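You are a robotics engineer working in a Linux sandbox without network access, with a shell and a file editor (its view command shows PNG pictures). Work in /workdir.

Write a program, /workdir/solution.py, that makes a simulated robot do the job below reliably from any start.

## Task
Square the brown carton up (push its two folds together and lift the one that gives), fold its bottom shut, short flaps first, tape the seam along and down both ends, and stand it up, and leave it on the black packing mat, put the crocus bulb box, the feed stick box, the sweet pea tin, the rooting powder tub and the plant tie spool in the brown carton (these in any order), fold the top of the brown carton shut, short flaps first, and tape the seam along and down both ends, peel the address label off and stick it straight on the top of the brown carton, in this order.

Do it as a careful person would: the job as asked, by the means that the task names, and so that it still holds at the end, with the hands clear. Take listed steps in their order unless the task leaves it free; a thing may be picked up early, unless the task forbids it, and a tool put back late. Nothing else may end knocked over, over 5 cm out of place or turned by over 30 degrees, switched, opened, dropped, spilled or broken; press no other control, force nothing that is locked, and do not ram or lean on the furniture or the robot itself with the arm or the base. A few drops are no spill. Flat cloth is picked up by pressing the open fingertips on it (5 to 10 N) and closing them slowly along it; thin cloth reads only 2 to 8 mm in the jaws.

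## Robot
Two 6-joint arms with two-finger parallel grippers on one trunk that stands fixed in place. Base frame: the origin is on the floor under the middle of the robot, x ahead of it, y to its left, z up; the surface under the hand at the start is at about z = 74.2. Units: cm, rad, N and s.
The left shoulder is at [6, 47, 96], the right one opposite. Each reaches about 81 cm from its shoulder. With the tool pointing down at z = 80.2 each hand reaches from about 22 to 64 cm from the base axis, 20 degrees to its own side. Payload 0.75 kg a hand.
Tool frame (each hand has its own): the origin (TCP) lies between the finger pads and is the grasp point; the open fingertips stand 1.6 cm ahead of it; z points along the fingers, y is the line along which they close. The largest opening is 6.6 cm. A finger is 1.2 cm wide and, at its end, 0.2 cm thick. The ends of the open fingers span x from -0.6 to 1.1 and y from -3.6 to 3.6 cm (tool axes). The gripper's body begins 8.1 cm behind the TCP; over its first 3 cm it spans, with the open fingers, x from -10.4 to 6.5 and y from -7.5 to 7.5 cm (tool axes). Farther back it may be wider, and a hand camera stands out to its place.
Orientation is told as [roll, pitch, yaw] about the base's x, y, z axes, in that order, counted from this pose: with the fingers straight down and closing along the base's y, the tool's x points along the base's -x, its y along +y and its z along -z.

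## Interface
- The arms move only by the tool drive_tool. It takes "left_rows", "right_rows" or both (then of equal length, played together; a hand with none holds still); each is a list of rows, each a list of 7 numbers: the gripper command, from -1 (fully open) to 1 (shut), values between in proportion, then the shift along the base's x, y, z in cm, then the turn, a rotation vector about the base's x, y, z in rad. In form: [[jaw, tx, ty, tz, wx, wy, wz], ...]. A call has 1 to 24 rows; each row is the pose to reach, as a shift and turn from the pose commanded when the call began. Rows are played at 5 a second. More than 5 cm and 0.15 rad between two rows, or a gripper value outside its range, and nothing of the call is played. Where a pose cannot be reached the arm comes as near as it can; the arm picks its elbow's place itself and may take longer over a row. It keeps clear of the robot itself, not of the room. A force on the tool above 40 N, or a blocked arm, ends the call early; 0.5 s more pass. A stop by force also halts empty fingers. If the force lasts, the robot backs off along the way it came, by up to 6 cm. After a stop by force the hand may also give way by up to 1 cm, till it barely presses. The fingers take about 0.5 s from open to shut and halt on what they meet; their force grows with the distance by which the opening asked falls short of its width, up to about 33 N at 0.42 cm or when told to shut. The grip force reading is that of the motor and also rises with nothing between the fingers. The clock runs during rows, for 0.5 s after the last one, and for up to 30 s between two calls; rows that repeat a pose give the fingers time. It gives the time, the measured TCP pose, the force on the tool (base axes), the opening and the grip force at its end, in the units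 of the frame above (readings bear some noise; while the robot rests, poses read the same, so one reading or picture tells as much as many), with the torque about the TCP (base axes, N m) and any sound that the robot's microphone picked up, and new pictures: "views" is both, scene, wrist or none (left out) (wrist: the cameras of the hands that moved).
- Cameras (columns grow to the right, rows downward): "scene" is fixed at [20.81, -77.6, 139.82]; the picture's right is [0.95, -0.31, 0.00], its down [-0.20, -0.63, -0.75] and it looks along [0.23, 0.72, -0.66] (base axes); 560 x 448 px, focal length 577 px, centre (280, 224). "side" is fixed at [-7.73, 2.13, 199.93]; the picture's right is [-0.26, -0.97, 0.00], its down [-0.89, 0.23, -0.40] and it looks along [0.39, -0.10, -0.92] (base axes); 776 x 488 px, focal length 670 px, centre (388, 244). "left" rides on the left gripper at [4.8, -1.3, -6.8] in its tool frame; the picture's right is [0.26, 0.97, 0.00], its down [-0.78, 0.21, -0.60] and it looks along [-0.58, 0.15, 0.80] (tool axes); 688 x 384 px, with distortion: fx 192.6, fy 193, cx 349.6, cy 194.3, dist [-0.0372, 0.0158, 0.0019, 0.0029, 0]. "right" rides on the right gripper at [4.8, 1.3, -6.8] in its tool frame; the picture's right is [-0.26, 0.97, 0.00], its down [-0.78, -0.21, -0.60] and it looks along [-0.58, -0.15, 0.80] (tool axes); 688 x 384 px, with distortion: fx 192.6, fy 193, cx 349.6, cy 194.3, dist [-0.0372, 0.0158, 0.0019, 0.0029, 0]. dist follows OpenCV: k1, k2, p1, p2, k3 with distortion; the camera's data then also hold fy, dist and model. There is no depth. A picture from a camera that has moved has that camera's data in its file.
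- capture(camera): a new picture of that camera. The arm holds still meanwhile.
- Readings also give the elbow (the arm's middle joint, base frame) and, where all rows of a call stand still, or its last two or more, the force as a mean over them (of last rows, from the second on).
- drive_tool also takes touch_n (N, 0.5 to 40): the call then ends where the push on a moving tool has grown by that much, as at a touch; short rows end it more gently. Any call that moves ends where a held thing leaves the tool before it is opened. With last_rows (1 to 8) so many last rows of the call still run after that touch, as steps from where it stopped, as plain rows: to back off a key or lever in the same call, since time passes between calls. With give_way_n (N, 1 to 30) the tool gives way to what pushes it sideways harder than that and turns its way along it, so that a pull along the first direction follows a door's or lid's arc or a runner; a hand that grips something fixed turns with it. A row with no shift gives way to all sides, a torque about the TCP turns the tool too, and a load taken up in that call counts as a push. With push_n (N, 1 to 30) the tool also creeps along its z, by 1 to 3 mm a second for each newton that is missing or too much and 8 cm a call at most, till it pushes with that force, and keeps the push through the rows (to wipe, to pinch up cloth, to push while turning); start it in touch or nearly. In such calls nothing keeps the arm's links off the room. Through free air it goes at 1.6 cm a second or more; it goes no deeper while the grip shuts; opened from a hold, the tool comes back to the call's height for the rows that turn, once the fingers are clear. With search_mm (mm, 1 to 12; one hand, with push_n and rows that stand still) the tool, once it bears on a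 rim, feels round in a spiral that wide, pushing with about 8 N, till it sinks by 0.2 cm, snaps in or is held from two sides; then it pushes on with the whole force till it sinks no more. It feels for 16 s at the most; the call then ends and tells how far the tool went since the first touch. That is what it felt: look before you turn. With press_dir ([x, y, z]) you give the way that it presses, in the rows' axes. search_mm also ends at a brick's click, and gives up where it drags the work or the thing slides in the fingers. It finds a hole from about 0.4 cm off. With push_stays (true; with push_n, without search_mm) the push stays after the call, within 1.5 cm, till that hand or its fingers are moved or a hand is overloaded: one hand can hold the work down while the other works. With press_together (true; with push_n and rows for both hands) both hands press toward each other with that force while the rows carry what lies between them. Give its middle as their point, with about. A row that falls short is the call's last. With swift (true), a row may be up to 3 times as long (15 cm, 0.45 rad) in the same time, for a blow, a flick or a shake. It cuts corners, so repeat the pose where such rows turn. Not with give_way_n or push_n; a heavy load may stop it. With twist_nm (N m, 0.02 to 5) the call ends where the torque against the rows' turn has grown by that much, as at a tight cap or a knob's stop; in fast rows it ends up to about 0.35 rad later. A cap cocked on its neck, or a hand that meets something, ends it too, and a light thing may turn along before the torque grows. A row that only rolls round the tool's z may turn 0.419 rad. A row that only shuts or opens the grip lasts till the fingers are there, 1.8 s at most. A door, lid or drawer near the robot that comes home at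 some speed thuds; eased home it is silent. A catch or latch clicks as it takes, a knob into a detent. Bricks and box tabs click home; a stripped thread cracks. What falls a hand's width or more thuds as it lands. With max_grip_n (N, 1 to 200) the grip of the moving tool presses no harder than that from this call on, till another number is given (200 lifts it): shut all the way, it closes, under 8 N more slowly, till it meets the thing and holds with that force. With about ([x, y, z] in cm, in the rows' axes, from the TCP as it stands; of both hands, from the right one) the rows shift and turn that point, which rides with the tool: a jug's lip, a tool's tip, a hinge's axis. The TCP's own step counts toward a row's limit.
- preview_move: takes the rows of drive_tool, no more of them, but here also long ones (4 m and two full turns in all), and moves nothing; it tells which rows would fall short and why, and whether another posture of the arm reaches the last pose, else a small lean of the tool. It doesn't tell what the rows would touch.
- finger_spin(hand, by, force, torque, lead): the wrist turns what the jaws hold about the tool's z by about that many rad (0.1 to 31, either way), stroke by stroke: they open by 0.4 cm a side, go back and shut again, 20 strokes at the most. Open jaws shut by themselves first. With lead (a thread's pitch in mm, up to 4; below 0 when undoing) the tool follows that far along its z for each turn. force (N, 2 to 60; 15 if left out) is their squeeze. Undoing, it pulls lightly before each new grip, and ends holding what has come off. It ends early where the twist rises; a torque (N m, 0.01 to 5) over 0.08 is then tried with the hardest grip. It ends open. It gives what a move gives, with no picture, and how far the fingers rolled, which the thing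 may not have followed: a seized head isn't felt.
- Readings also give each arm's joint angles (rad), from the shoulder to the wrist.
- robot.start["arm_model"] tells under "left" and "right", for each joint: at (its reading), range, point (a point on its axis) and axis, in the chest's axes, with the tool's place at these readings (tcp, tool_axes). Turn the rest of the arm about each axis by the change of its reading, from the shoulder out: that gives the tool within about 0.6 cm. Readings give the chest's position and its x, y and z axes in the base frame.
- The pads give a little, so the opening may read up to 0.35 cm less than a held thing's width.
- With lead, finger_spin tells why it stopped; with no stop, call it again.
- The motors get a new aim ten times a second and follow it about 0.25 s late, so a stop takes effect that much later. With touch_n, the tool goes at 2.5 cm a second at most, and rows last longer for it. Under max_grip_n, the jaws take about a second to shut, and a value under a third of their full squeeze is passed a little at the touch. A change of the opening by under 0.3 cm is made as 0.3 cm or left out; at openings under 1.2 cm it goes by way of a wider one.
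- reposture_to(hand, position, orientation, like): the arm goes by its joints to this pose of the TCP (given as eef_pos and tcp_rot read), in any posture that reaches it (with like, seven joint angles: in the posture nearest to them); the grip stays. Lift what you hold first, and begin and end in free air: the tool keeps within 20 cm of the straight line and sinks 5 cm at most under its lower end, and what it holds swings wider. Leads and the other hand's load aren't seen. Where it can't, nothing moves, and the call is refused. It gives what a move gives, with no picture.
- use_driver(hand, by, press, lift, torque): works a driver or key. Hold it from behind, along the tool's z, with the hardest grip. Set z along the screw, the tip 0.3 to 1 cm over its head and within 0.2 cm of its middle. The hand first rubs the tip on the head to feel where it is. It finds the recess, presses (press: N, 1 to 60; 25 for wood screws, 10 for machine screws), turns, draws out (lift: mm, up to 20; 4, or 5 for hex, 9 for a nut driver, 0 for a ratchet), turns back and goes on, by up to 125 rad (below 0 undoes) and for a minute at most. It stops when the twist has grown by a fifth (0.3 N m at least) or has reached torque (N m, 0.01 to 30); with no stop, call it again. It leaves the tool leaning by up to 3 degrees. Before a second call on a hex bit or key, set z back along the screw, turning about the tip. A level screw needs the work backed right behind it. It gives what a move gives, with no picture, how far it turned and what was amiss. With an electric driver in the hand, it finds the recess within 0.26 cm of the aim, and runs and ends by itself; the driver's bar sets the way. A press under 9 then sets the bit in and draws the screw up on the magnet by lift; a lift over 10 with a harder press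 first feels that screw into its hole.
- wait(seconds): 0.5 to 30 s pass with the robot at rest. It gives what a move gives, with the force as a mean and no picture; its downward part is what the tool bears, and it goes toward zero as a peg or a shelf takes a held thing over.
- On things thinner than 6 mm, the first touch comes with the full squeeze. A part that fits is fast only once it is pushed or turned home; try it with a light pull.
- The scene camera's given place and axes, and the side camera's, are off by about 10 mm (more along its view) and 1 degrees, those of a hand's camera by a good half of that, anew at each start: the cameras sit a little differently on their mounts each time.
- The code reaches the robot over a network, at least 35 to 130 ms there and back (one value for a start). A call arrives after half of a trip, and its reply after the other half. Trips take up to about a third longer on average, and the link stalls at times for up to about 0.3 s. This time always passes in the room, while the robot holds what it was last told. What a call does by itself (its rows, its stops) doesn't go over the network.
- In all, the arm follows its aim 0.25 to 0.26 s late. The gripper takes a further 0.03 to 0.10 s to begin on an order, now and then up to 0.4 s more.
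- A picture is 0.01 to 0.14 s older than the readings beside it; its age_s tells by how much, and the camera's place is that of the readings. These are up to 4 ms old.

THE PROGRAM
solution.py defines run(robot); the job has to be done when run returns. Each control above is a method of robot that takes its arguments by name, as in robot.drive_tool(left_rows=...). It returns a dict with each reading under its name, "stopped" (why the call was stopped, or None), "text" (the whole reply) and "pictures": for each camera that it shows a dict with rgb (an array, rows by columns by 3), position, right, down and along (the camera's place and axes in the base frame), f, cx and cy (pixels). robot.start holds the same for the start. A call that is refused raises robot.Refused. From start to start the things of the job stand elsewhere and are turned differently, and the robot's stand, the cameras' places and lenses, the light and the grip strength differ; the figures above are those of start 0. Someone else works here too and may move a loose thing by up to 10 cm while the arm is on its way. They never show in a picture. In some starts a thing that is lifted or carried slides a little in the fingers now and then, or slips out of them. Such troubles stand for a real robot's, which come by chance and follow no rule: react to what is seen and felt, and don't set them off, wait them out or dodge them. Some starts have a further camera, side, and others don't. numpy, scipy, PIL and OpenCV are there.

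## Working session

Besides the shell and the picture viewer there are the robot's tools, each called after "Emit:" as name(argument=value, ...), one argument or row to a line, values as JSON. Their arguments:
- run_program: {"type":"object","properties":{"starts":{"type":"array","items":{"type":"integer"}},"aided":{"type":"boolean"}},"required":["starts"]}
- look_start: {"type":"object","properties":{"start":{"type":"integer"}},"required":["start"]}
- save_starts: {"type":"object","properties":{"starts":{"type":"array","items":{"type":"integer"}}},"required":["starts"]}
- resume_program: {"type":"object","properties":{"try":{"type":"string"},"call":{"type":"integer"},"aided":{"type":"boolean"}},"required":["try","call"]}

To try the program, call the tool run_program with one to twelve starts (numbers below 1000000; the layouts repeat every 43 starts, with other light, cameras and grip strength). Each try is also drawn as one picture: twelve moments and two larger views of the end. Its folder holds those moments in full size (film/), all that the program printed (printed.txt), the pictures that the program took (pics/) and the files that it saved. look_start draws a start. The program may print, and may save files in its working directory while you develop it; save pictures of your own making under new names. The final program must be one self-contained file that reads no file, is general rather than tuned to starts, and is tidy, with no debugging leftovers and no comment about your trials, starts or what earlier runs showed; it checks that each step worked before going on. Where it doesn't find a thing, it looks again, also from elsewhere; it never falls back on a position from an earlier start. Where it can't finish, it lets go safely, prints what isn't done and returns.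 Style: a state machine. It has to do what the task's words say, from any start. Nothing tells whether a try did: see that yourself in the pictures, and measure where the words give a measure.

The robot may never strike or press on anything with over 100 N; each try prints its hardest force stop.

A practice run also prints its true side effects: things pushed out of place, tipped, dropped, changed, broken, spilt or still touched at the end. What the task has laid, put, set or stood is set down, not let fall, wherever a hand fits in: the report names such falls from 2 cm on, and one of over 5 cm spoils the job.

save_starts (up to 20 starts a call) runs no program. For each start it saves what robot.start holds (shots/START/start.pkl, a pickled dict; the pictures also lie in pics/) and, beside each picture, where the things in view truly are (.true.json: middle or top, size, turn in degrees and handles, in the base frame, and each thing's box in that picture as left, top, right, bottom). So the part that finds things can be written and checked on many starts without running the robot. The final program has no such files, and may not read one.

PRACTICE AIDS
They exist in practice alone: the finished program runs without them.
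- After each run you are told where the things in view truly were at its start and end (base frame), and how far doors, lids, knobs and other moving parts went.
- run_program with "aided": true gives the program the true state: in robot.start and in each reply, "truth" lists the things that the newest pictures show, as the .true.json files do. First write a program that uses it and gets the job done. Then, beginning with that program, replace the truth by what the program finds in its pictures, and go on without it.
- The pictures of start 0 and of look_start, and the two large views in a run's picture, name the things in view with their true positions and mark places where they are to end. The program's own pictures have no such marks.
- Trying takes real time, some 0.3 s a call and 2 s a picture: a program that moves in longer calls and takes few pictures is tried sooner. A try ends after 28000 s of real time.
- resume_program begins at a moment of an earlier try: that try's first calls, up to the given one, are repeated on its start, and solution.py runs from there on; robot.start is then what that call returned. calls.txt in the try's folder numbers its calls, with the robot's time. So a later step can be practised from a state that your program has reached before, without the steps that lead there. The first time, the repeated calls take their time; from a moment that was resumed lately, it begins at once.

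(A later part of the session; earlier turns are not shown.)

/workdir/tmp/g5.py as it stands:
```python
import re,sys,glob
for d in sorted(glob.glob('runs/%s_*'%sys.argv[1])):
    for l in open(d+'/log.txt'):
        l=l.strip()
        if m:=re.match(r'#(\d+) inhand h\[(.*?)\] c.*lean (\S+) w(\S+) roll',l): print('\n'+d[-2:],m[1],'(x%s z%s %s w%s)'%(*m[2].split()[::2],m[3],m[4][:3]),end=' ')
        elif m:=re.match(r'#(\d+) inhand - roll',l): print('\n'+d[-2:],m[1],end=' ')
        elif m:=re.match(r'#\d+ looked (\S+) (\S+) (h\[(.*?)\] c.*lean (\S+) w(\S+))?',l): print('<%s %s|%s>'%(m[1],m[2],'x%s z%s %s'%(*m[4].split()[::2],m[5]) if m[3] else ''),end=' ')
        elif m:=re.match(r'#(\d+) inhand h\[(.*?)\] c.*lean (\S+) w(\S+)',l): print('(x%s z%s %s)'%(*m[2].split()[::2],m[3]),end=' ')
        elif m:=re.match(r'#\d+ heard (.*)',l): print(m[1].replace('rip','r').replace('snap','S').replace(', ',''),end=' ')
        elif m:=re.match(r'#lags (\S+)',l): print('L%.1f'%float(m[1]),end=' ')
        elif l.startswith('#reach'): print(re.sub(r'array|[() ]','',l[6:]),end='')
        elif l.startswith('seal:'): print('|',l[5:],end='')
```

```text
truly, at the start (base frame, cm): brown carton middle [36.2, -11.1, 74.4], turned -73.0 degrees; black packing mat top [43.5, -17.0, 74.2], turned 90.0 degrees; crocus bulb box middle [34.3, 7.1, 76.1], turned 172.0 degrees; brown carton inside top [32.0, -12.5, 82.0], turned -73.0 degrees; feed stick box middle [59.5, 22.8, 75.2], turned -48.0 degrees; sweet pea tin middle [46.3, 9.3, 75.1], turned 21.0 degrees; rooting powder tub middle [61.1, -2.6, 76.0], turned 120.0 degrees; plant tie spool middle [62.3, -15.4, 76.0], turned -76.0 degrees; address label middle [68.2, -29.1, 81.5], turned -79.0 degrees; brown carton back bottom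 flap middle [32.2, -28.1, 75.3], turned to 0.0 degrees (shut 90.0, open 0.0); brown carton back wall middle [40.7, -25.4, 75.3], turned to 178.0 degrees (shut 90.0, open 0.0); brown carton front bottom flap middle [27.8, -13.8, 74.4], turned to 0.0 degrees (shut 90.0, open 0.0); brown carton back top flap middle [49.2, -22.8, 75.3], turned to 0.0 degrees (shut 90.0, open 0.0); brown carton left bottom flap middle [27.1, -10.3, 75.0], turned to 0.0 degrees (shut 90.0, open 0.0); brown carton left wall middle [35.2, -7.8, 75.0], turned to 2.0 degrees (shut 90.0, open 0.0); brown carton front top flap middle [44.7, -8.5, 74.4], turned to 0.0 degrees (shut 90.0, open 0.0)
truly, at the end (base frame, cm): brown carton middle [45.3, -13.8, 79.4], turned -165.0 degrees; black packing mat top [43.5, -17.0, 74.2], turned 90.0 degrees; address label middle [43.1, -6.6, 84.7], turned -74.0 degrees; brown carton right top flap middle [35.8, -8.2, 83.9], turned to 93.9 degrees (shut 90.0, open 0.0); brown carton right wall middle [32.2, -9.3, 79.4], turned to 87.4 degrees (shut 90.0, open 0.0); brown carton front top flap middle [44.3, -10.1, 84.5], turned to 90.3 degrees (shut 90.0, open 0.0); brown carton back top flap middle [41.7, -2.8, 84.5], turned to 90.4 degrees (shut 90.0, open 0.0); brown carton back wall middle [40.7, 0.9, 79.4], turned to 92.6 degrees (shut 90.0, open 0.0); brown carton left top flap middle [50.2, -4.7, 83.8], turned to 94.3 degrees (shut 90.0, open 0.0); hanging planter middle [62.0, 31.0, 121.1], turned 90.0 degrees; brown carton left wall middle [53.8, -3.6, 79.4], turned to 87.4 degrees (shut 90.0, open 0.0); red tape gun middle [45.8, -46.4, 76.9], turned 11.0 degrees; leaflet middle [77.9, 2.0, 87.3], turned -90.0 degrees
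truly, parts that move: brown carton back bottom flap turns from 90 (shut) to 0 (open) degrees: 0 at the start, -2.2 to 90.5 on the way, 90 at the end; brown carton back wall turns from 90 (shut) to 0 (open) degrees: 178 at the start, 45 to 178 on the way, 92.6 at the end; brown carton front bottom flap turns from 90 (shut) to 0 (open) degrees: 0 at the start, 0 to 90.4 on the way, 90 at the end; brown carton back top flap turns from 90 (shut) to 0 (open) degrees: 0 at the start, -69.9 to 90.4 on the way, 90.4 at the end; brown carton left bottom flap turns from 90 (shut) to 0 (open) degrees: 0 at the start, 0 to 158.4 on the way, 89.7 at the end; brown carton left wall turns from 90 (shut) to 0 (open) degrees: 2 at the start, 2 to 135 on the way, 87.4 at the end; brown carton front top flap turns from 90 (shut) to 0 (open) degrees: 0 at the start, -70.4 to 90.4 on the way, 90.3 at the end; brown carton left top flap turns from 90 (shut) to 0 (open) degrees: 0 at the start, -0.7 to 158.3 on the way, 94.3 at the end
16:36:36 put_gun_away: the left arm cannot reach [50. -3. 91.]
 end #708 t1258 real 1174

start 62: the program ran to its end; ended at 1367 s after 860 calls; force stops 0; side effects: none; picture: runs/200_start62/film.png
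truly, at the start (base frame, cm): brown carton middle [38.5, -14.5, 74.4], turned -90.0 degrees; black packing mat top [38.5, -22.0, 74.2], turned 90.0 degrees; crocus bulb box middle [38.4, 2.7, 76.1], turned -5.0 degrees; brown carton inside top [34.0, -14.5, 82.0], turned -90.0 degrees; feed stick box middle [41.9, 13.3, 75.2], turned 29.0 degrees; sweet pea tin middle [54.9, 10.0, 75.1], turned -132.0 degrees; rooting powder tub middle [58.0, -13.9, 76.0], turned 23.0 degrees; plant tie spool middle [49.9, 1.5, 76.1], turned -15.0 degrees; address label middle [61.5, -32.0, 81.5], turned -90.0 degrees; hanging planter middle [57.0, 26.0, 121.1], turned 90.0 degrees; brown carton back bottom flap middle [29.6, -29.5, 75.3], turned to 0.0 degrees (shut 90.0, open 0.0); brown carton back wall middle [38.5, -29.5, 75.3], turned to 178.0 degrees (shut 90.0, open 0.0); brown carton right bottom flap middle [30.0, -33.0, 74.6], turned to -0.0 degrees (shut 90.0, open 0.0); brown carton right wall middle [38.5, -33.0, 74.6], turned to 2.0 degrees (shut 90.0, open 0.0); brown carton left wall middle [38.5, -11.0, 75.0], turned to 2.0 degrees (shut 90.0, open 0.0); brown carton left bottom flap middle [30.0, -11.0, 75.0], turned to 0.0 degrees (shut 90.0, open 0.0)
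truly, at the end (base frame, cm): brown carton middle [39.4, -19.5, 79.4], turned -165.0 degrees; black packing mat top [38.5, -22.0, 74.2], turned 90.0 degrees; address label middle [37.3, -12.6, 84.7], turned -76.0 degrees; red tape gun middle [42.6, -50.7, 76.9], turned 6.0 degrees; hanging planter middle [57.0, 26.0, 121.1], turned 90.0 degrees; tube plug middle [49.6, 49.4, 74.7], turned -90.0 degrees; brown carton front top flap middle [38.5, -15.8, 84.5], turned to 90.3 degrees (shut 90.0, open 0.0); brown carton right top flap middle [30.0, -13.9, 83.9], turned to 93.2 degrees (shut 90.0, open 0.0); brown carton right wall middle [26.4, -15.0, 79.4], turned to 87.4 degrees (shut 90.0, open 0.0); short herb planter middle [62.0, 53.5, 85.1], turned -90.0 degrees; brown carton back top flap middle [35.9, -8.5, 84.5], turned to 90.4 degrees (shut 90.0, open 0.0)
truly, parts that move: brown carton back bottom flap turns from 90 (shut) to 0 (open) degrees: 0 at the start, -2.5 to 90.5 on the way, 90 at the end; brown carton back wall turns from 90 (shut) to 0 (open) degrees: 178 at the start, 45 to 178 on the way, 92.6 at the end; brown carton right bottom flap turns from 90 (shut) to 0 (open) degrees: -0 at the start, -0 to 161 on the way, 89.7 at the end; brown carton right wall turns from 90 (shut) to 0 (open) degrees: 2 at the start, 2 to 135 on the way, 87.4 at the end; brown carton left wall turns from 90 (shut) to 0 (open) degrees: 2 at the start, 2 to 135 on the way, 87.4 at the end; brown carton left bottom flap turns from 90 (shut) to 0 (open) degrees: 0 at the start, 0 to 158.3 on the way, 89.7 at the end; brown carton front bottom flap turns from 90 (shut) to 0 (open) degrees: 0 at the start, 0 to 90.4 on the way, 90 at the end; brown carton front top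 flap turns from 90 (shut) to 0 (open) degrees: 0 at the start, -70.2 to 90.5 on the way, 90.3 at the end
16:36:09 put_label_on: an arm was stopped (out of reach)
 put_label_on: the label is not to be seen
 put_label_on: the label is not to be seen
 put_label_on: the label is not to be seen
 put_label_on: the label is not to be seen
 put_label_on: the label is not to be seen
 put_label_on: the label is not to be seen
 put_label_on: the label is not to be seen
 Traceback Failed it did not work in 8 tries [('step', 2205)]
 end #860 t1367 real 1254

start 60: the program ran to its end; ended at 1129 s after 677 calls; force stops 0; side effects: none; picture: runs/200_start60/film.png
truly, at the start (base frame, cm): brown carton middle [43.5, -14.5, 74.4], turned -90.0 degrees; black packing mat top [43.5, -22.0, 74.2], turned 90.0 degrees; crocus bulb box middle [36.0, 7.0, 76.0], turned -87.0 degrees; brown carton inside top [39.0, -14.5, 82.0], turned -90.0 degrees; feed stick box middle [44.6, 16.6, 75.2], turned 74.0 degrees; sweet pea tin middle [60.1, 10.6, 75.1], turned 23.0 degrees; rooting powder tub middle [37.4, 16.3, 76.0], turned 176.0 degrees; plant tie spool middle [48.0, 5.6, 76.0], turned 43.0 degrees; address label middle [66.5, -32.0, 81.5], turned -90.0 degrees; brown carton front bottom flap middle [34.6, -14.5, 74.4], turned to 0.0 degrees (shut 90.0, open 0.0); brown carton left bottom flap middle [35.0, -11.0, 75.0], turned to 0.0 degrees (shut 90.0, open 0.0); brown carton back bottom flap middle [34.6, -29.5, 75.3], turned to 0.0 degrees (shut 90.0, open 0.0); brown carton left wall middle [43.5, -11.0, 75.0], turned to 2.0 degrees (shut 90.0, open 0.0); brown carton back wall middle [43.5, -29.5, 75.3], turned to 178.0 degrees (shut 90.0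, open 0.0); brown carton right bottom flap middle [35.0, -33.0, 74.6], turned to -0.0 degrees (shut 90.0, open 0.0); brown carton right wall middle [43.5, -33.0, 74.6], turned to 2.0 degrees (shut 90.0, open 0.0)
truly, at the end (base frame, cm): brown carton middle [43.7, -18.8, 79.4], turned -164.0 degrees; black packing mat top [43.5, -22.0, 74.2], turned 90.0 degrees; address label middle [41.2, -11.6, 84.7], turned -73.0 degrees; brown carton right top flap middle [34.1, -13.4, 83.8], turned to 95.3 degrees (shut 90.0, open 0.0); brown carton right wall middle [30.5, -14.6, 79.4], turned to 87.4 degrees (shut 90.0, open 0.0); brown carton front top flap middle [42.7, -15.1, 84.5], turned to 90.3 degrees (shut 90.0, open 0.0); brown carton back top flap middle [39.9, -7.9, 84.5], turned to 90.4 degrees (shut 90.0, open 0.0); brown carton back wall middle [38.9, -4.2, 79.4], turned to 92.6 degrees (shut 90.0, open 0.0); brown carton left top flap middle [48.4, -9.6, 83.8], turned to 94.2 degrees (shut 90.0, open 0.0); hanging planter middle [62.0, 26.0, 121.1], turned 90.0 degrees; brown carton left wall middle [52.0, -8.4, 79.4], turned to 87.4 degrees (shut 90.0, open 0.0); red tape gun middle [48.0, -50.1, 76.9], turned 4.0 degrees; leaflet middle [77.9, -3.0, 87.3], turned -90.0 degrees
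truly, parts that move: brown carton front bottom flap turns from 90 (shut) to 0 (open) degrees: 0 at the start, 0 to 90.5 on the way, 90.2 at the end; brown carton left bottom flap turns from 90 (shut) to 0 (open) degrees: 0 at the start, 0 to 160.9 on the way, 89.7 at the end; brown carton back bottom flap turns from 90 (shut) to 0 (open) degrees: 0 at the start, -3.1 to 90.5 on the way, 90 at the end; brown carton left wall turns from 90 (shut) to 0 (open) degrees: 2 at the start, 2 to 135 on the way, 87.4 at the end; brown carton back wall turns from 90 (shut) to 0 (open) degrees: 178 at the start, 45 to 178 on the way, 92.6 at the end; brown carton right bottom flap turns from 90 (shut) to 0 (open) degrees: -0 at the start, -0 to 161.4 on the way, 89.7 at the end; brown carton right wall turns from 90 (shut) to 0 (open) degrees: 2 at the start, 2 to 135 on the way, 87.4 at the end; brown carton back top flap turns from 90 (shut) to 0 (open) degrees: 0 at the start, -72.2 to 90.5 on the way, 90.4 at the end
16:36:35 make_room: the rooting powder tub is not where it was
 end #676 t1129 real 1131

start 76: the program ran to its end; ended at 1301 s after 737 calls; force stops 0; side effects: none; picture: runs/200_start76/film.png
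truly, at the start (base frame, cm): brown carton middle [32.4, -9.3, 74.4], turned -87.0 degrees; black packing mat top [38.5, -7.0, 74.2], turned 90.0 degrees; crocus bulb box middle [30.1, 32.7, 76.0], turned -86.0 degrees; brown carton inside top [28.0, -9.5, 82.0], turned -87.0 degrees; feed stick box middle [38.9, 23.7, 75.2], turned -78.0 degrees; sweet pea tin middle [48.6, 21.8, 75.1], turned -119.0 degrees; rooting powder tub middle [58.0, 9.4, 76.0], turned 161.0 degrees; plant tie spool middle [54.8, -5.5, 76.2], turned 98.0 degrees; address label middle [58.1, -17.0, 81.5], turned -96.0 degrees; brown carton left wall middle [32.3, -5.8, 75.0], turned to 2.0 degrees (shut 90.0, open 0.0); brown carton back wall middle [33.1, -24.3, 75.3], turned to 178.0 degrees (shut 90.0, open 0.0); brown carton left bottom flap middle [23.8, -6.2, 75.0], turned to 0.0 degrees (shut 90.0, open 0.0); brown carton front bottom flap middle [23.6, -9.8, 74.4], turned to 0.0 degrees (shut 90.0, open 0.0); brown carton left top flap middle [40.8, -5.4, 75.0], turned to 0.0 degrees (shut 90.0, open 0.0); brown carton front top flap middle [41.3, -8.9, 74.4], turned to 0.0 degrees (shut 90.0, open 0.0); brown carton back bottom flap middle [24.3, -24.7, 75.3], turned to 0.0 degrees (shut 90.0, open 0.0)
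truly, at the end (base frame, cm): brown carton middle [40.7, -3.2, 79.4], turned -164.0 degrees; black packing mat top [38.5, -7.0, 74.2], turned 90.0 degrees; address label middle [38.4, 3.7, 84.7], turned -74.0 degrees; brown carton right top flap middle [31.1, 2.2, 83.8], turned to 95.0 degrees (shut 90.0, open 0.0); brown carton right wall middle [27.5, 1.0, 79.4], turned to 87.4 degrees (shut 90.0, open 0.0); brown carton front top flap middle [39.7, 0.5, 84.5], turned to 90.3 degrees (shut 90.0, open 0.0); brown carton back top flap middle [36.9, 7.7, 84.5], turned to 90.4 degrees (shut 90.0, open 0.0); brown carton back wall middle [35.9, 11.4, 79.4], turned to 92.6 degrees (shut 90.0, open 0.0); brown carton left top flap middle [45.4, 6.0, 83.9], turned to 93.7 degrees (shut 90.0, open 0.0); hanging planter middle [57.0, 41.0, 121.1], turned 90.0 degrees; brown carton left wall middle [49.0, 7.2, 79.4], turned to 87.4 degrees (shut 90.0, open 0.0); leaflet middle [72.9, 12.0, 87.3], turned -90.0 degrees; label feeder middle [60.7, -17.3, 77.7], turned -96.0 degrees
truly, parts that move: brown carton left wall turns from 90 (shut) to 0 (open) degrees: 2 at the start, 2 to 135 on the way, 87.4 at the end; brown carton back wall turns from 90 (shut) to 0 (open) degrees: 178 at the start, 45 to 178 on the way, 92.6 at the end; brown carton left bottom flap turns from 90 (shut) to 0 (open) degrees: 0 at the start, 0 to 158.3 on the way, 89.7 at the end; brown carton front bottom flap turns from 90 (shut) to 0 (open) degrees: 0 at the start, 0 to 90.4 on the way, 90 at the end; brown carton left top flap turns from 90 (shut) to 0 (open) degrees: 0 at the start, -0.5 to 158 on the way, 93.7 at the end; brown carton front top flap turns from 90 (shut) to 0 (open) degrees: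 0 at the start, -73 to 90.4 on the way, 90.3 at the end; brown carton back bottom flap turns from 90 (shut) to 0 (open) degrees: 0 at the start, -2.8 to 90.5 on the way, 90 at the end; brown carton back top flap turns from 90 (shut) to 0 (open) degrees: 0 at the start, -72.2 to 90.5 on the way, 90.4 at the end
16:36:09 seal: a long flap has sprung up
 seal: the tape gun sits askew in the hand
 end #737 t1300 real 1187

start 86: the program ran to its end; ended at 1385 s after 916 calls; force stops 0; side effects: none; picture: runs/200_start86/film.png
truly, at the start (base frame, cm): black packing mat top [38.5, -22.0, 74.2], turned 90.0 degrees; crocus bulb box middle [30.7, 15.2, 76.0], turned -66.0 degrees; brown carton inside top [34.0, -14.5, 82.0], turned -90.0 degrees; feed stick box middle [43.2, 7.0, 75.2], turned 80.0 degrees; sweet pea tin middle [52.8, 13.8, 75.1], turned -177.0 degrees; rooting powder tub middle [55.6, 5.7, 76.0], turned -179.0 degrees; plant tie spool middle [54.8, -19.5, 76.2], turned -24.0 degrees; address label middle [61.5, -32.0, 81.5], turned -90.0 degrees; brown carton back wall middle [38.5, -29.5, 75.3], turned to 178.0 degrees (shut 90.0, open 0.0); brown carton back bottom flap middle [29.6, -29.5, 75.3], turned to 0.0 degrees (shut 90.0, open 0.0); brown carton back top flap middle [47.4, -29.5, 75.3], turned to 0.0 degrees (shut 90.0, open 0.0); brown carton front bottom flap middle [29.6, -14.5, 74.4], turned to 0.0 degrees (shut 90.0, open 0.0); brown carton left wall middle [38.5, -11.0, 75.0], turned to 2.0 degrees (shut 90.0, open 0.0); brown carton front top flap middle [47.4, -14.5, 74.4], turned to 0.0 degrees (shut 90.0, open 0.0); brown carton left bottom flap middle [30.0, -11.0, 75.0], turned to 0.0 degrees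 (shut 90.0, open 0.0); brown carton left top flap middle [47.0, -11.0, 75.0], turned to 0.0 degrees (shut 90.0, open 0.0)
truly, at the end (base frame, cm): brown carton middle [40.0, -18.2, 79.4], turned -165.0 degrees; address label middle [37.5, -11.1, 84.7], turned -75.0 degrees; red tape gun middle [42.6, -50.7, 76.9], turned 5.0 degrees; hanging planter middle [57.0, 26.0, 121.1], turned 90.0 degrees; tube plug middle [49.6, 49.4, 74.7], turned -90.0 degrees; brown carton front top flap middle [39.0, -14.5, 84.5], turned to 90.3 degrees (shut 90.0, open 0.0); brown carton right top flap middle [30.5, -12.6, 83.8], turned to 94.1 degrees (shut 90.0, open 0.0); brown carton right wall middle [26.9, -13.8, 79.4], turned to 87.4 degrees (shut 90.0, open 0.0); short herb planter middle [62.0, 53.5, 85.1], turned -90.0 degrees
truly, parts that move: brown carton back wall turns from 90 (shut) to 0 (open) degrees: 178 at the start, 45 to 178 on the way, 92.6 at the end; brown carton back bottom flap turns from 90 (shut) to 0 (open) degrees: 0 at the start, -1.4 to 90.4 on the way, 90 at the end; brown carton back top flap turns from 90 (shut) to 0 (open) degrees: 0 at the start, -72.4 to 90.4 on the way, 90.4 at the end; brown carton front bottom flap turns from 90 (shut) to 0 (open) degrees: 0 at the start, 0 to 90.4 on the way, 90.1 at the end; brown carton left wall turns from 90 (shut) to 0 (open) degrees: 2 at the start, 2 to 135 on the way, 87.4 at the end; brown carton front top flap turns from 90 (shut) to 0 (open) degrees: 0 at the start, -72.6 to 90.4 on the way, 90.3 at the end; brown carton left bottom flap turns from 90 (shut) to 0 (open) degrees: 0 at the start, 0 to 158 on the way, 89.7 at the end; brown carton left top flap turns from 90 (shut) to 0 (open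) degrees: 0 at the start, -0.7 to 158.6 on the way, 94.4 at the end
16:36:09 square_up: a finger slipped over a fold
 put_label_on: an arm was stopped (out of reach)
 put_label_on: the label is not to be seen
 put_label_on: the label is not to be seen
 put_label_on: the label is not to be seen
 put_label_on: the label is not to be seen
 put_label_on: the label is not to be seen
 put_label_on: the label is not to be seen
 put_label_on: the label is not to be seen
 Traceback Failed it did not work in 8 tries [('step', 2205)]
 end #916 t1385 real 1272

start 87: the program ran to its end; ended at 1097 s after 630 calls; force stops 0; side effects: none; picture: runs/200_start87/film.png
truly, at the start (base frame, cm): brown carton middle [43.5, -4.5, 74.4], turned -90.0 degrees; black packing mat top [43.5, -12.0, 74.2], turned 90.0 degrees; crocus bulb box middle [33.4, 26.6, 76.0], turned -2.0 degrees; brown carton inside top [39.0, -4.5, 82.0], turned -90.0 degrees; feed stick box middle [45.0, 17.5, 75.2], turned -87.0 degrees; sweet pea tin middle [54.8, 19.4, 75.1], turned -78.0 degrees; rooting powder tub middle [63.9, 13.9, 76.0], turned 16.0 degrees; plant tie spool middle [47.3, 27.4, 76.0], turned 109.0 degrees; address label middle [66.5, -22.0, 81.5], turned -90.0 degrees; brown carton back bottom flap middle [34.6, -19.5, 75.3], turned to 0.0 degrees (shut 90.0, open 0.0); brown carton back wall middle [43.5, -19.5, 75.3], turned to 178.0 degrees (shut 90.0, open 0.0); brown carton front bottom flap middle [34.6, -4.5, 74.4], turned to 0.0 degrees (shut 90.0, open 0.0); brown carton back top flap middle [52.4, -19.5, 75.3], turned to 0.0 degrees (shut 90.0, open 0.0); brown carton left bottom flap middle [35.0, -1.0, 75.0], turned to 0.0 degrees (shut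 90.0, open 0.0); brown carton left wall middle [43.5, -1.0, 75.0], turned to 2.0 degrees (shut 90.0, open 0.0); brown carton front top flap middle [52.4, -4.5, 74.4], turned to 0.0 degrees (shut 90.0, open 0.0)
truly, at the end (base frame, cm): brown carton middle [44.3, -8.3, 79.4], turned -164.0 degrees; black packing mat top [43.5, -12.0, 74.2], turned 90.0 degrees; address label middle [41.8, -1.5, 84.7], turned -74.0 degrees; brown carton right top flap middle [34.8, -2.8, 83.9], turned to 93.7 degrees (shut 90.0, open 0.0); brown carton right wall middle [31.2, -4.0, 79.4], turned to 87.4 degrees (shut 90.0, open 0.0); brown carton front top flap middle [43.3, -4.6, 84.5], turned to 90.3 degrees (shut 90.0, open 0.0); brown carton back top flap middle [40.6, 2.6, 84.5], turned to 90.4 degrees (shut 90.0, open 0.0); brown carton back wall middle [39.6, 6.3, 79.4], turned to 92.6 degrees (shut 90.0, open 0.0); brown carton left top flap middle [49.1, 0.9, 83.7], turned to 95.6 degrees (shut 90.0, open 0.0); hanging planter middle [62.0, 36.0, 121.1], turned 90.0 degrees; brown carton left wall middle [52.7, 2.0, 79.4], turned to 87.4 degrees (shut 90.0, open 0.0); red tape gun middle [47.6, -40.8, 76.9], turned 5.0 degrees; leaflet middle [77.9, 7.0, 87.3], turned -90.0 degrees
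truly, parts that move: brown carton back bottom flap turns from 90 (shut) to 0 (open) degrees: 0 at the start, -1.4 to 90.5 on the way, 90 at the end; brown carton back wall turns from 90 (shut) to 0 (open) degrees: 178 at the start, 45 to 178 on the way, 92.6 at the end; brown carton front bottom flap turns from 90 (shut) to 0 (open) degrees: 0 at the start, 0 to 90.5 on the way, 90.1 at the end; brown carton back top flap turns from 90 (shut) to 0 (open) degrees: 0 at the start, -72.2 to 90.4 on the way, 90.4 at the end; brown carton left bottom flap turns from 90 (shut) to 0 (open) degrees: 0 at the start, 0 to 162.3 on the way, 89.7 at the end; brown carton left wall turns from 90 (shut) to 0 (open) degrees: 2 at the start, 2 to 135 on the way, 87.4 at the end; brown carton front top flap turns from 90 (shut) to 0 (open) degrees: 0 at the start, -73.7 to 90.5 on the way, 90.3 at the end; brown carton left top flap turns from 90 (shut) to 0 (open) degrees: 0 at the start, -0.6 to 160.4 on the way, 95.6 at the end
16:36:09 end #630 t1097 real 1085
```

```bash
cd /workdir; python3 tmp/g5.py 200 | cut -c1-200 | head -80; wc -l src/*.py
```

```text
45 218 (x-4.6 z-2.5 -2.7 w1.8) <-3.2 x-0.0z-2.2|x-4.5 z-2.7 -2.0> L12.4 r r <-2.6 x0.0z-2.2|x-4.5 z-2.7 -2.2> r rr r rrr r (x-4.7 z-2.2 -4.4) L13.4 rr S [[],dtype=float64,[5.1]]
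45 577 (x-4.6 z-2.8 -2.9 w1.8) <-2.8 x-0.1z-2.3|x-4.5 z-2.9 -2.5> L12.4 r r <-3.0 x0.0z-2.5|x-4.5 z-2.8 -3.0> r rr rrrr r (x-4.6 z-2.5 -4.6) L13.4 r r S [[],dtype=float64,[5.1]]
57 189 (x-4.3 z-1.1 -1.2 w1.8) <-1.0 x0.0z-1.8|x-4.3 z-1.4 -1.0> L12.4 r r <-0.7 x0.0z-2.0|x-4.1 z-1.5 -0.3> r rr rrr r (x-4.7 z-1.9 -2.2) L13.1 rr S [[],dtype=float64,[5.1]]
57 549 (x-4.4 z-1.1 -0.9 w1.8) <-1.5 x0.0z-1.7|x-4.3 z-1.2 -1.3> L11.8 r rr <1.6 x0.0z-1.8|x-3.8 z-1.6 1.6> Sr r rrr r (x-4.6 z-1.9 -0.0) L12.8 rr S |  the tape is not cut in one piece
57 649 (x-4.2 z-1.2 0.0 w1.8) <-0.8 x0.0z-1.8|x-4.3 z-1.3 -0.6> L12.1 r rr <2.9 x0.0z-1.7|x-3.8 z-1.7 2.7> r rr rrr r (x-4.5 z-2.1 1.0) L13.4 r S [[],dtype=float64,[5.1]]
60 180 (x-4.4 z-1.1 -3.2 w2.0) <-3.0 x0.0z-1.8|x-4.5 z-1.3 -2.8> L11.8 r r <-5.5 x0.0z-1.9|x-4.4 z-1.2 -4.8> r rr r rrr r (x-4.7 z-1.4 -5.3) L12.5 rr S [[],dtype=float64,[5.1]]
60 553 (x-4.2 z-1.4 -2.4 w1.8) <-2.1 x0.0z-2.0|x-4.2 z-1.6 -2.0> L12.1 r r <-1.5 x0.0z-2.1|x-4.1 z-1.7 -1.6> r rr rrr r (x-4.5 z-1.9 -1.8) L13.1 r S [[],dtype=float64,[5.1]]
62 188 (x-4.4 z-1.9 -2.7 w1.8) <-3.4 x0.0z-2.0|x-4.4 z-1.9 -2.7> L12.1 r r <-3.7 x0.0z-2.1|x-4.2 z-1.9 -3.0> r rr rrr r (x-4.7 z-1.7 -4.9) L13.1 r S [[],dtype=float64,[],dtype=float64]
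62 548 (x-4.4 z-1.6 -3.1 w1.8) <-3.6 x0.0z-1.9|x-4.3 z-1.6 -2.9> L11.8 r r <-2.6 x0.0z-1.9|x-4.2 z-1.8 -1.5> r rr rrr r (x-4.6 z-1.6 -3.3) L12.8 rr S [[],dtype=float64,[5.1]]
70 225 (x-4.5 z-2.1 -1.1 w1.8) <-1.3 x-0.1z-2.1|x-4.2 z-2.1 -1.7> L12.4 r r <-1.2 x0.0z-2.1|x-4.3 z-2.1 -1.0> r rr rrrr r (x-4.7 z-1.9 -3.1) L13.4 r S [[],dtype=float64,[5.1]]
70 578 (x-4.5 z-2.3 -1.4 w1.8) <-1.1 x-0.1z-2.2|x-4.2 z-2.3 -1.5> L12.1 r r <-1.0 x0.0z-2.2|x-4.3 z-2.4 -0.9> rr rrr r (x-4.6 z-2.3 -1.8) L13.4 r S [[],dtype=float64,[5.1]]
73 189 (x-4.4 z-2.3 -0.7 w1.8) <-0.6 x0.0z-2.2|x-4.5 z-2.3 -0.5> L12.4 r r <0.7 x0.0z-2.2|x-4.3 z-2.4 0.8> r rr rrr r (x-4. z-1.9 -1.9) L13.4 r S [[],dtype=float64,[5.1]]|  a long flap has sprung up| 
75 158 (x-4.4 z-1.9 -0.5 w1.8) <-0.9 x0.0z-2.3|x-4.3 z-2.1 -0.1> L12.4 r r <-3.1 x-0.0z-2.4|x-4.3 z-1.8 -2.5> r r rrrr r (x-4.8 z-1.9 -4.1) L13.4 r r S [[],dtype=float64,[5.1]]
75 518 (x-4.3 z-2.2 0.8 w1.7) <0.7 x0.0z-2.5|x-4.2 z-2.3 1.0> L12.1 r r <0.9 x0.0z-2.5|x-4. z-2.4 1.1> r rr r rrr r (x-4.6 z-2.5 0.5) L13.4 r S [[],dtype=float64,[5.1]]|  a long flap has sprung up
76 191 (x-4.3 z-2.6 0.5 w1.7) <0.9 x0.0z-2.4|x-4.2 z-2.7 0.5> L12.4 r r <-1.9 x0.0z-2.6|x-3.9 z-2.6 -1.4> r rr rrr r (x-4.6 z-2.5 -5.5) L13.4 r S [[],dtype=float64,[5.1,5.1]]
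76 551 (x-4.6 z-1.3 -6.6 w1.8) <-5.0 x-0.1z-1.6|x-4.3 z-1.5 -6.2> |  the tape gun sits askew in the hand
76 605 (x-4.5 z-1.8 -2.7 w1.8) <-2.7 x-0.1z-2.0|x-4.2 z-2. -1.7> L11.8 r r <-0.3 x0.0z-2.0|x-3.9 z-2.3 -0.1> r r rrr r (x-4.6 z-2.3 -3.5) L12.8 r S [[],dtype=float64,[5.1,4.1]]
77 162 (x-4.4 z-1.9 -3.4 w1.9) <-2.9 x0.0z-2.1|x-4.5 z-1.9 -2.4> L11.8 r r <-3.8 x0.0z-2.2|x-4.4 z-1.8 -3.4> r rr rrr r (x-4.3 z-1.3 -5.8) L12.8 r S [[5.1],[],dtype=float64]
77 526 (x-4.2 z-1.8 -2.8 w1.8) <-2.6 x0.0z-1.8|x-4.5 z-1.8 -2.3> L12.1 r r <-1.8 x0.0z-1.8|x-4.3 z-1.9 -1.3> r rr rrr r (x-4.2 z-1.4 -3.1) L13.1 r S [[5.1],[5.1]]
78 180 (x-4.4 z-2.3 -1.8 w1.8) <-2.0 x0.0z-1.8|x-4.2 z-2.2 -1.6> L12.4 r r <-1.6 x0.0z-1.8|x-4.1 z-2.2 -1.3> r rr rrr r (x-4.3 z-1.4 -4.7) L13.1 r S [[],dtype=float64,[5.1]]
78 545 (x-4.5 z-2.1 -2.7 w1.9) <-2.9 x0.0z-1.7|x-4.3 z-2.1 -2.5> L11.8 r r <-2.0 x0.0z-1.7|x-4.3 z-2.1 -1.7> rr rrr r (x-4.2 z-1.3 -3.2) L13.1 r S [[],dtype=float64,[5.1,4.3]]
86 237 (x-4.4 z-2.9 1.5 w1.8) <0.5 x0.0z-1.9|x-4.5 z-2.8 2.0> L12.4 r r <0.9 x0.0z-1.8|x-4.3 z-2.7 1.9> r rr rrr r (x-4.3 z-2. -2.3) L13.1 r S [[],dtype=float64,[5.1]]
86 602 (x-5. z-1.6 -2.0 w2.1) <-1.0 x-0.4z-0.9|x-4.9 z-1.5 -1.0> L12.1 r r <1.0 x0.0z-0.8|x-4.8 z-1.6 -0.5> r rr rrr r (x-4.7 z-1. -1.4) L12.8 r S [[],dtype=float64,[5.1,5.1]]
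87 141 (x-4.4 z-1.9 -2.2 w1.8) <-2.3 x0.0z-2.2|x-4.3 z-1.9 -2.0> L12.1 r r <-1.8 x0.0z-2.2|x-4.3 z-1.9 -1.7> r rr rrr r (x-4.6 z-1.6 -3.8) L13.1 rr S [[5.1],[5.1]]
87 503 (x-4.3 z-1.7 -2.1 w1.8) <-2.5 x0.0z-1.9|x-4.3 z-1.5 -2.2> L12.4 r r <-2.0 x0.0z-1.9|x-4.2 z-1.7 -1.2> r rr rrrr r (x-4.5 z-1.4 -3.2) L13.4 r S [[5.1],[5.1]]
   169 src/10_geometry.py
   273 src/20_arms.py
   157 src/30_routes.py
   229 src/40_cameras.py
   169 src/50_vision.py
   226 src/60_things.py
   991 src/70_job.py
  2214 total
```

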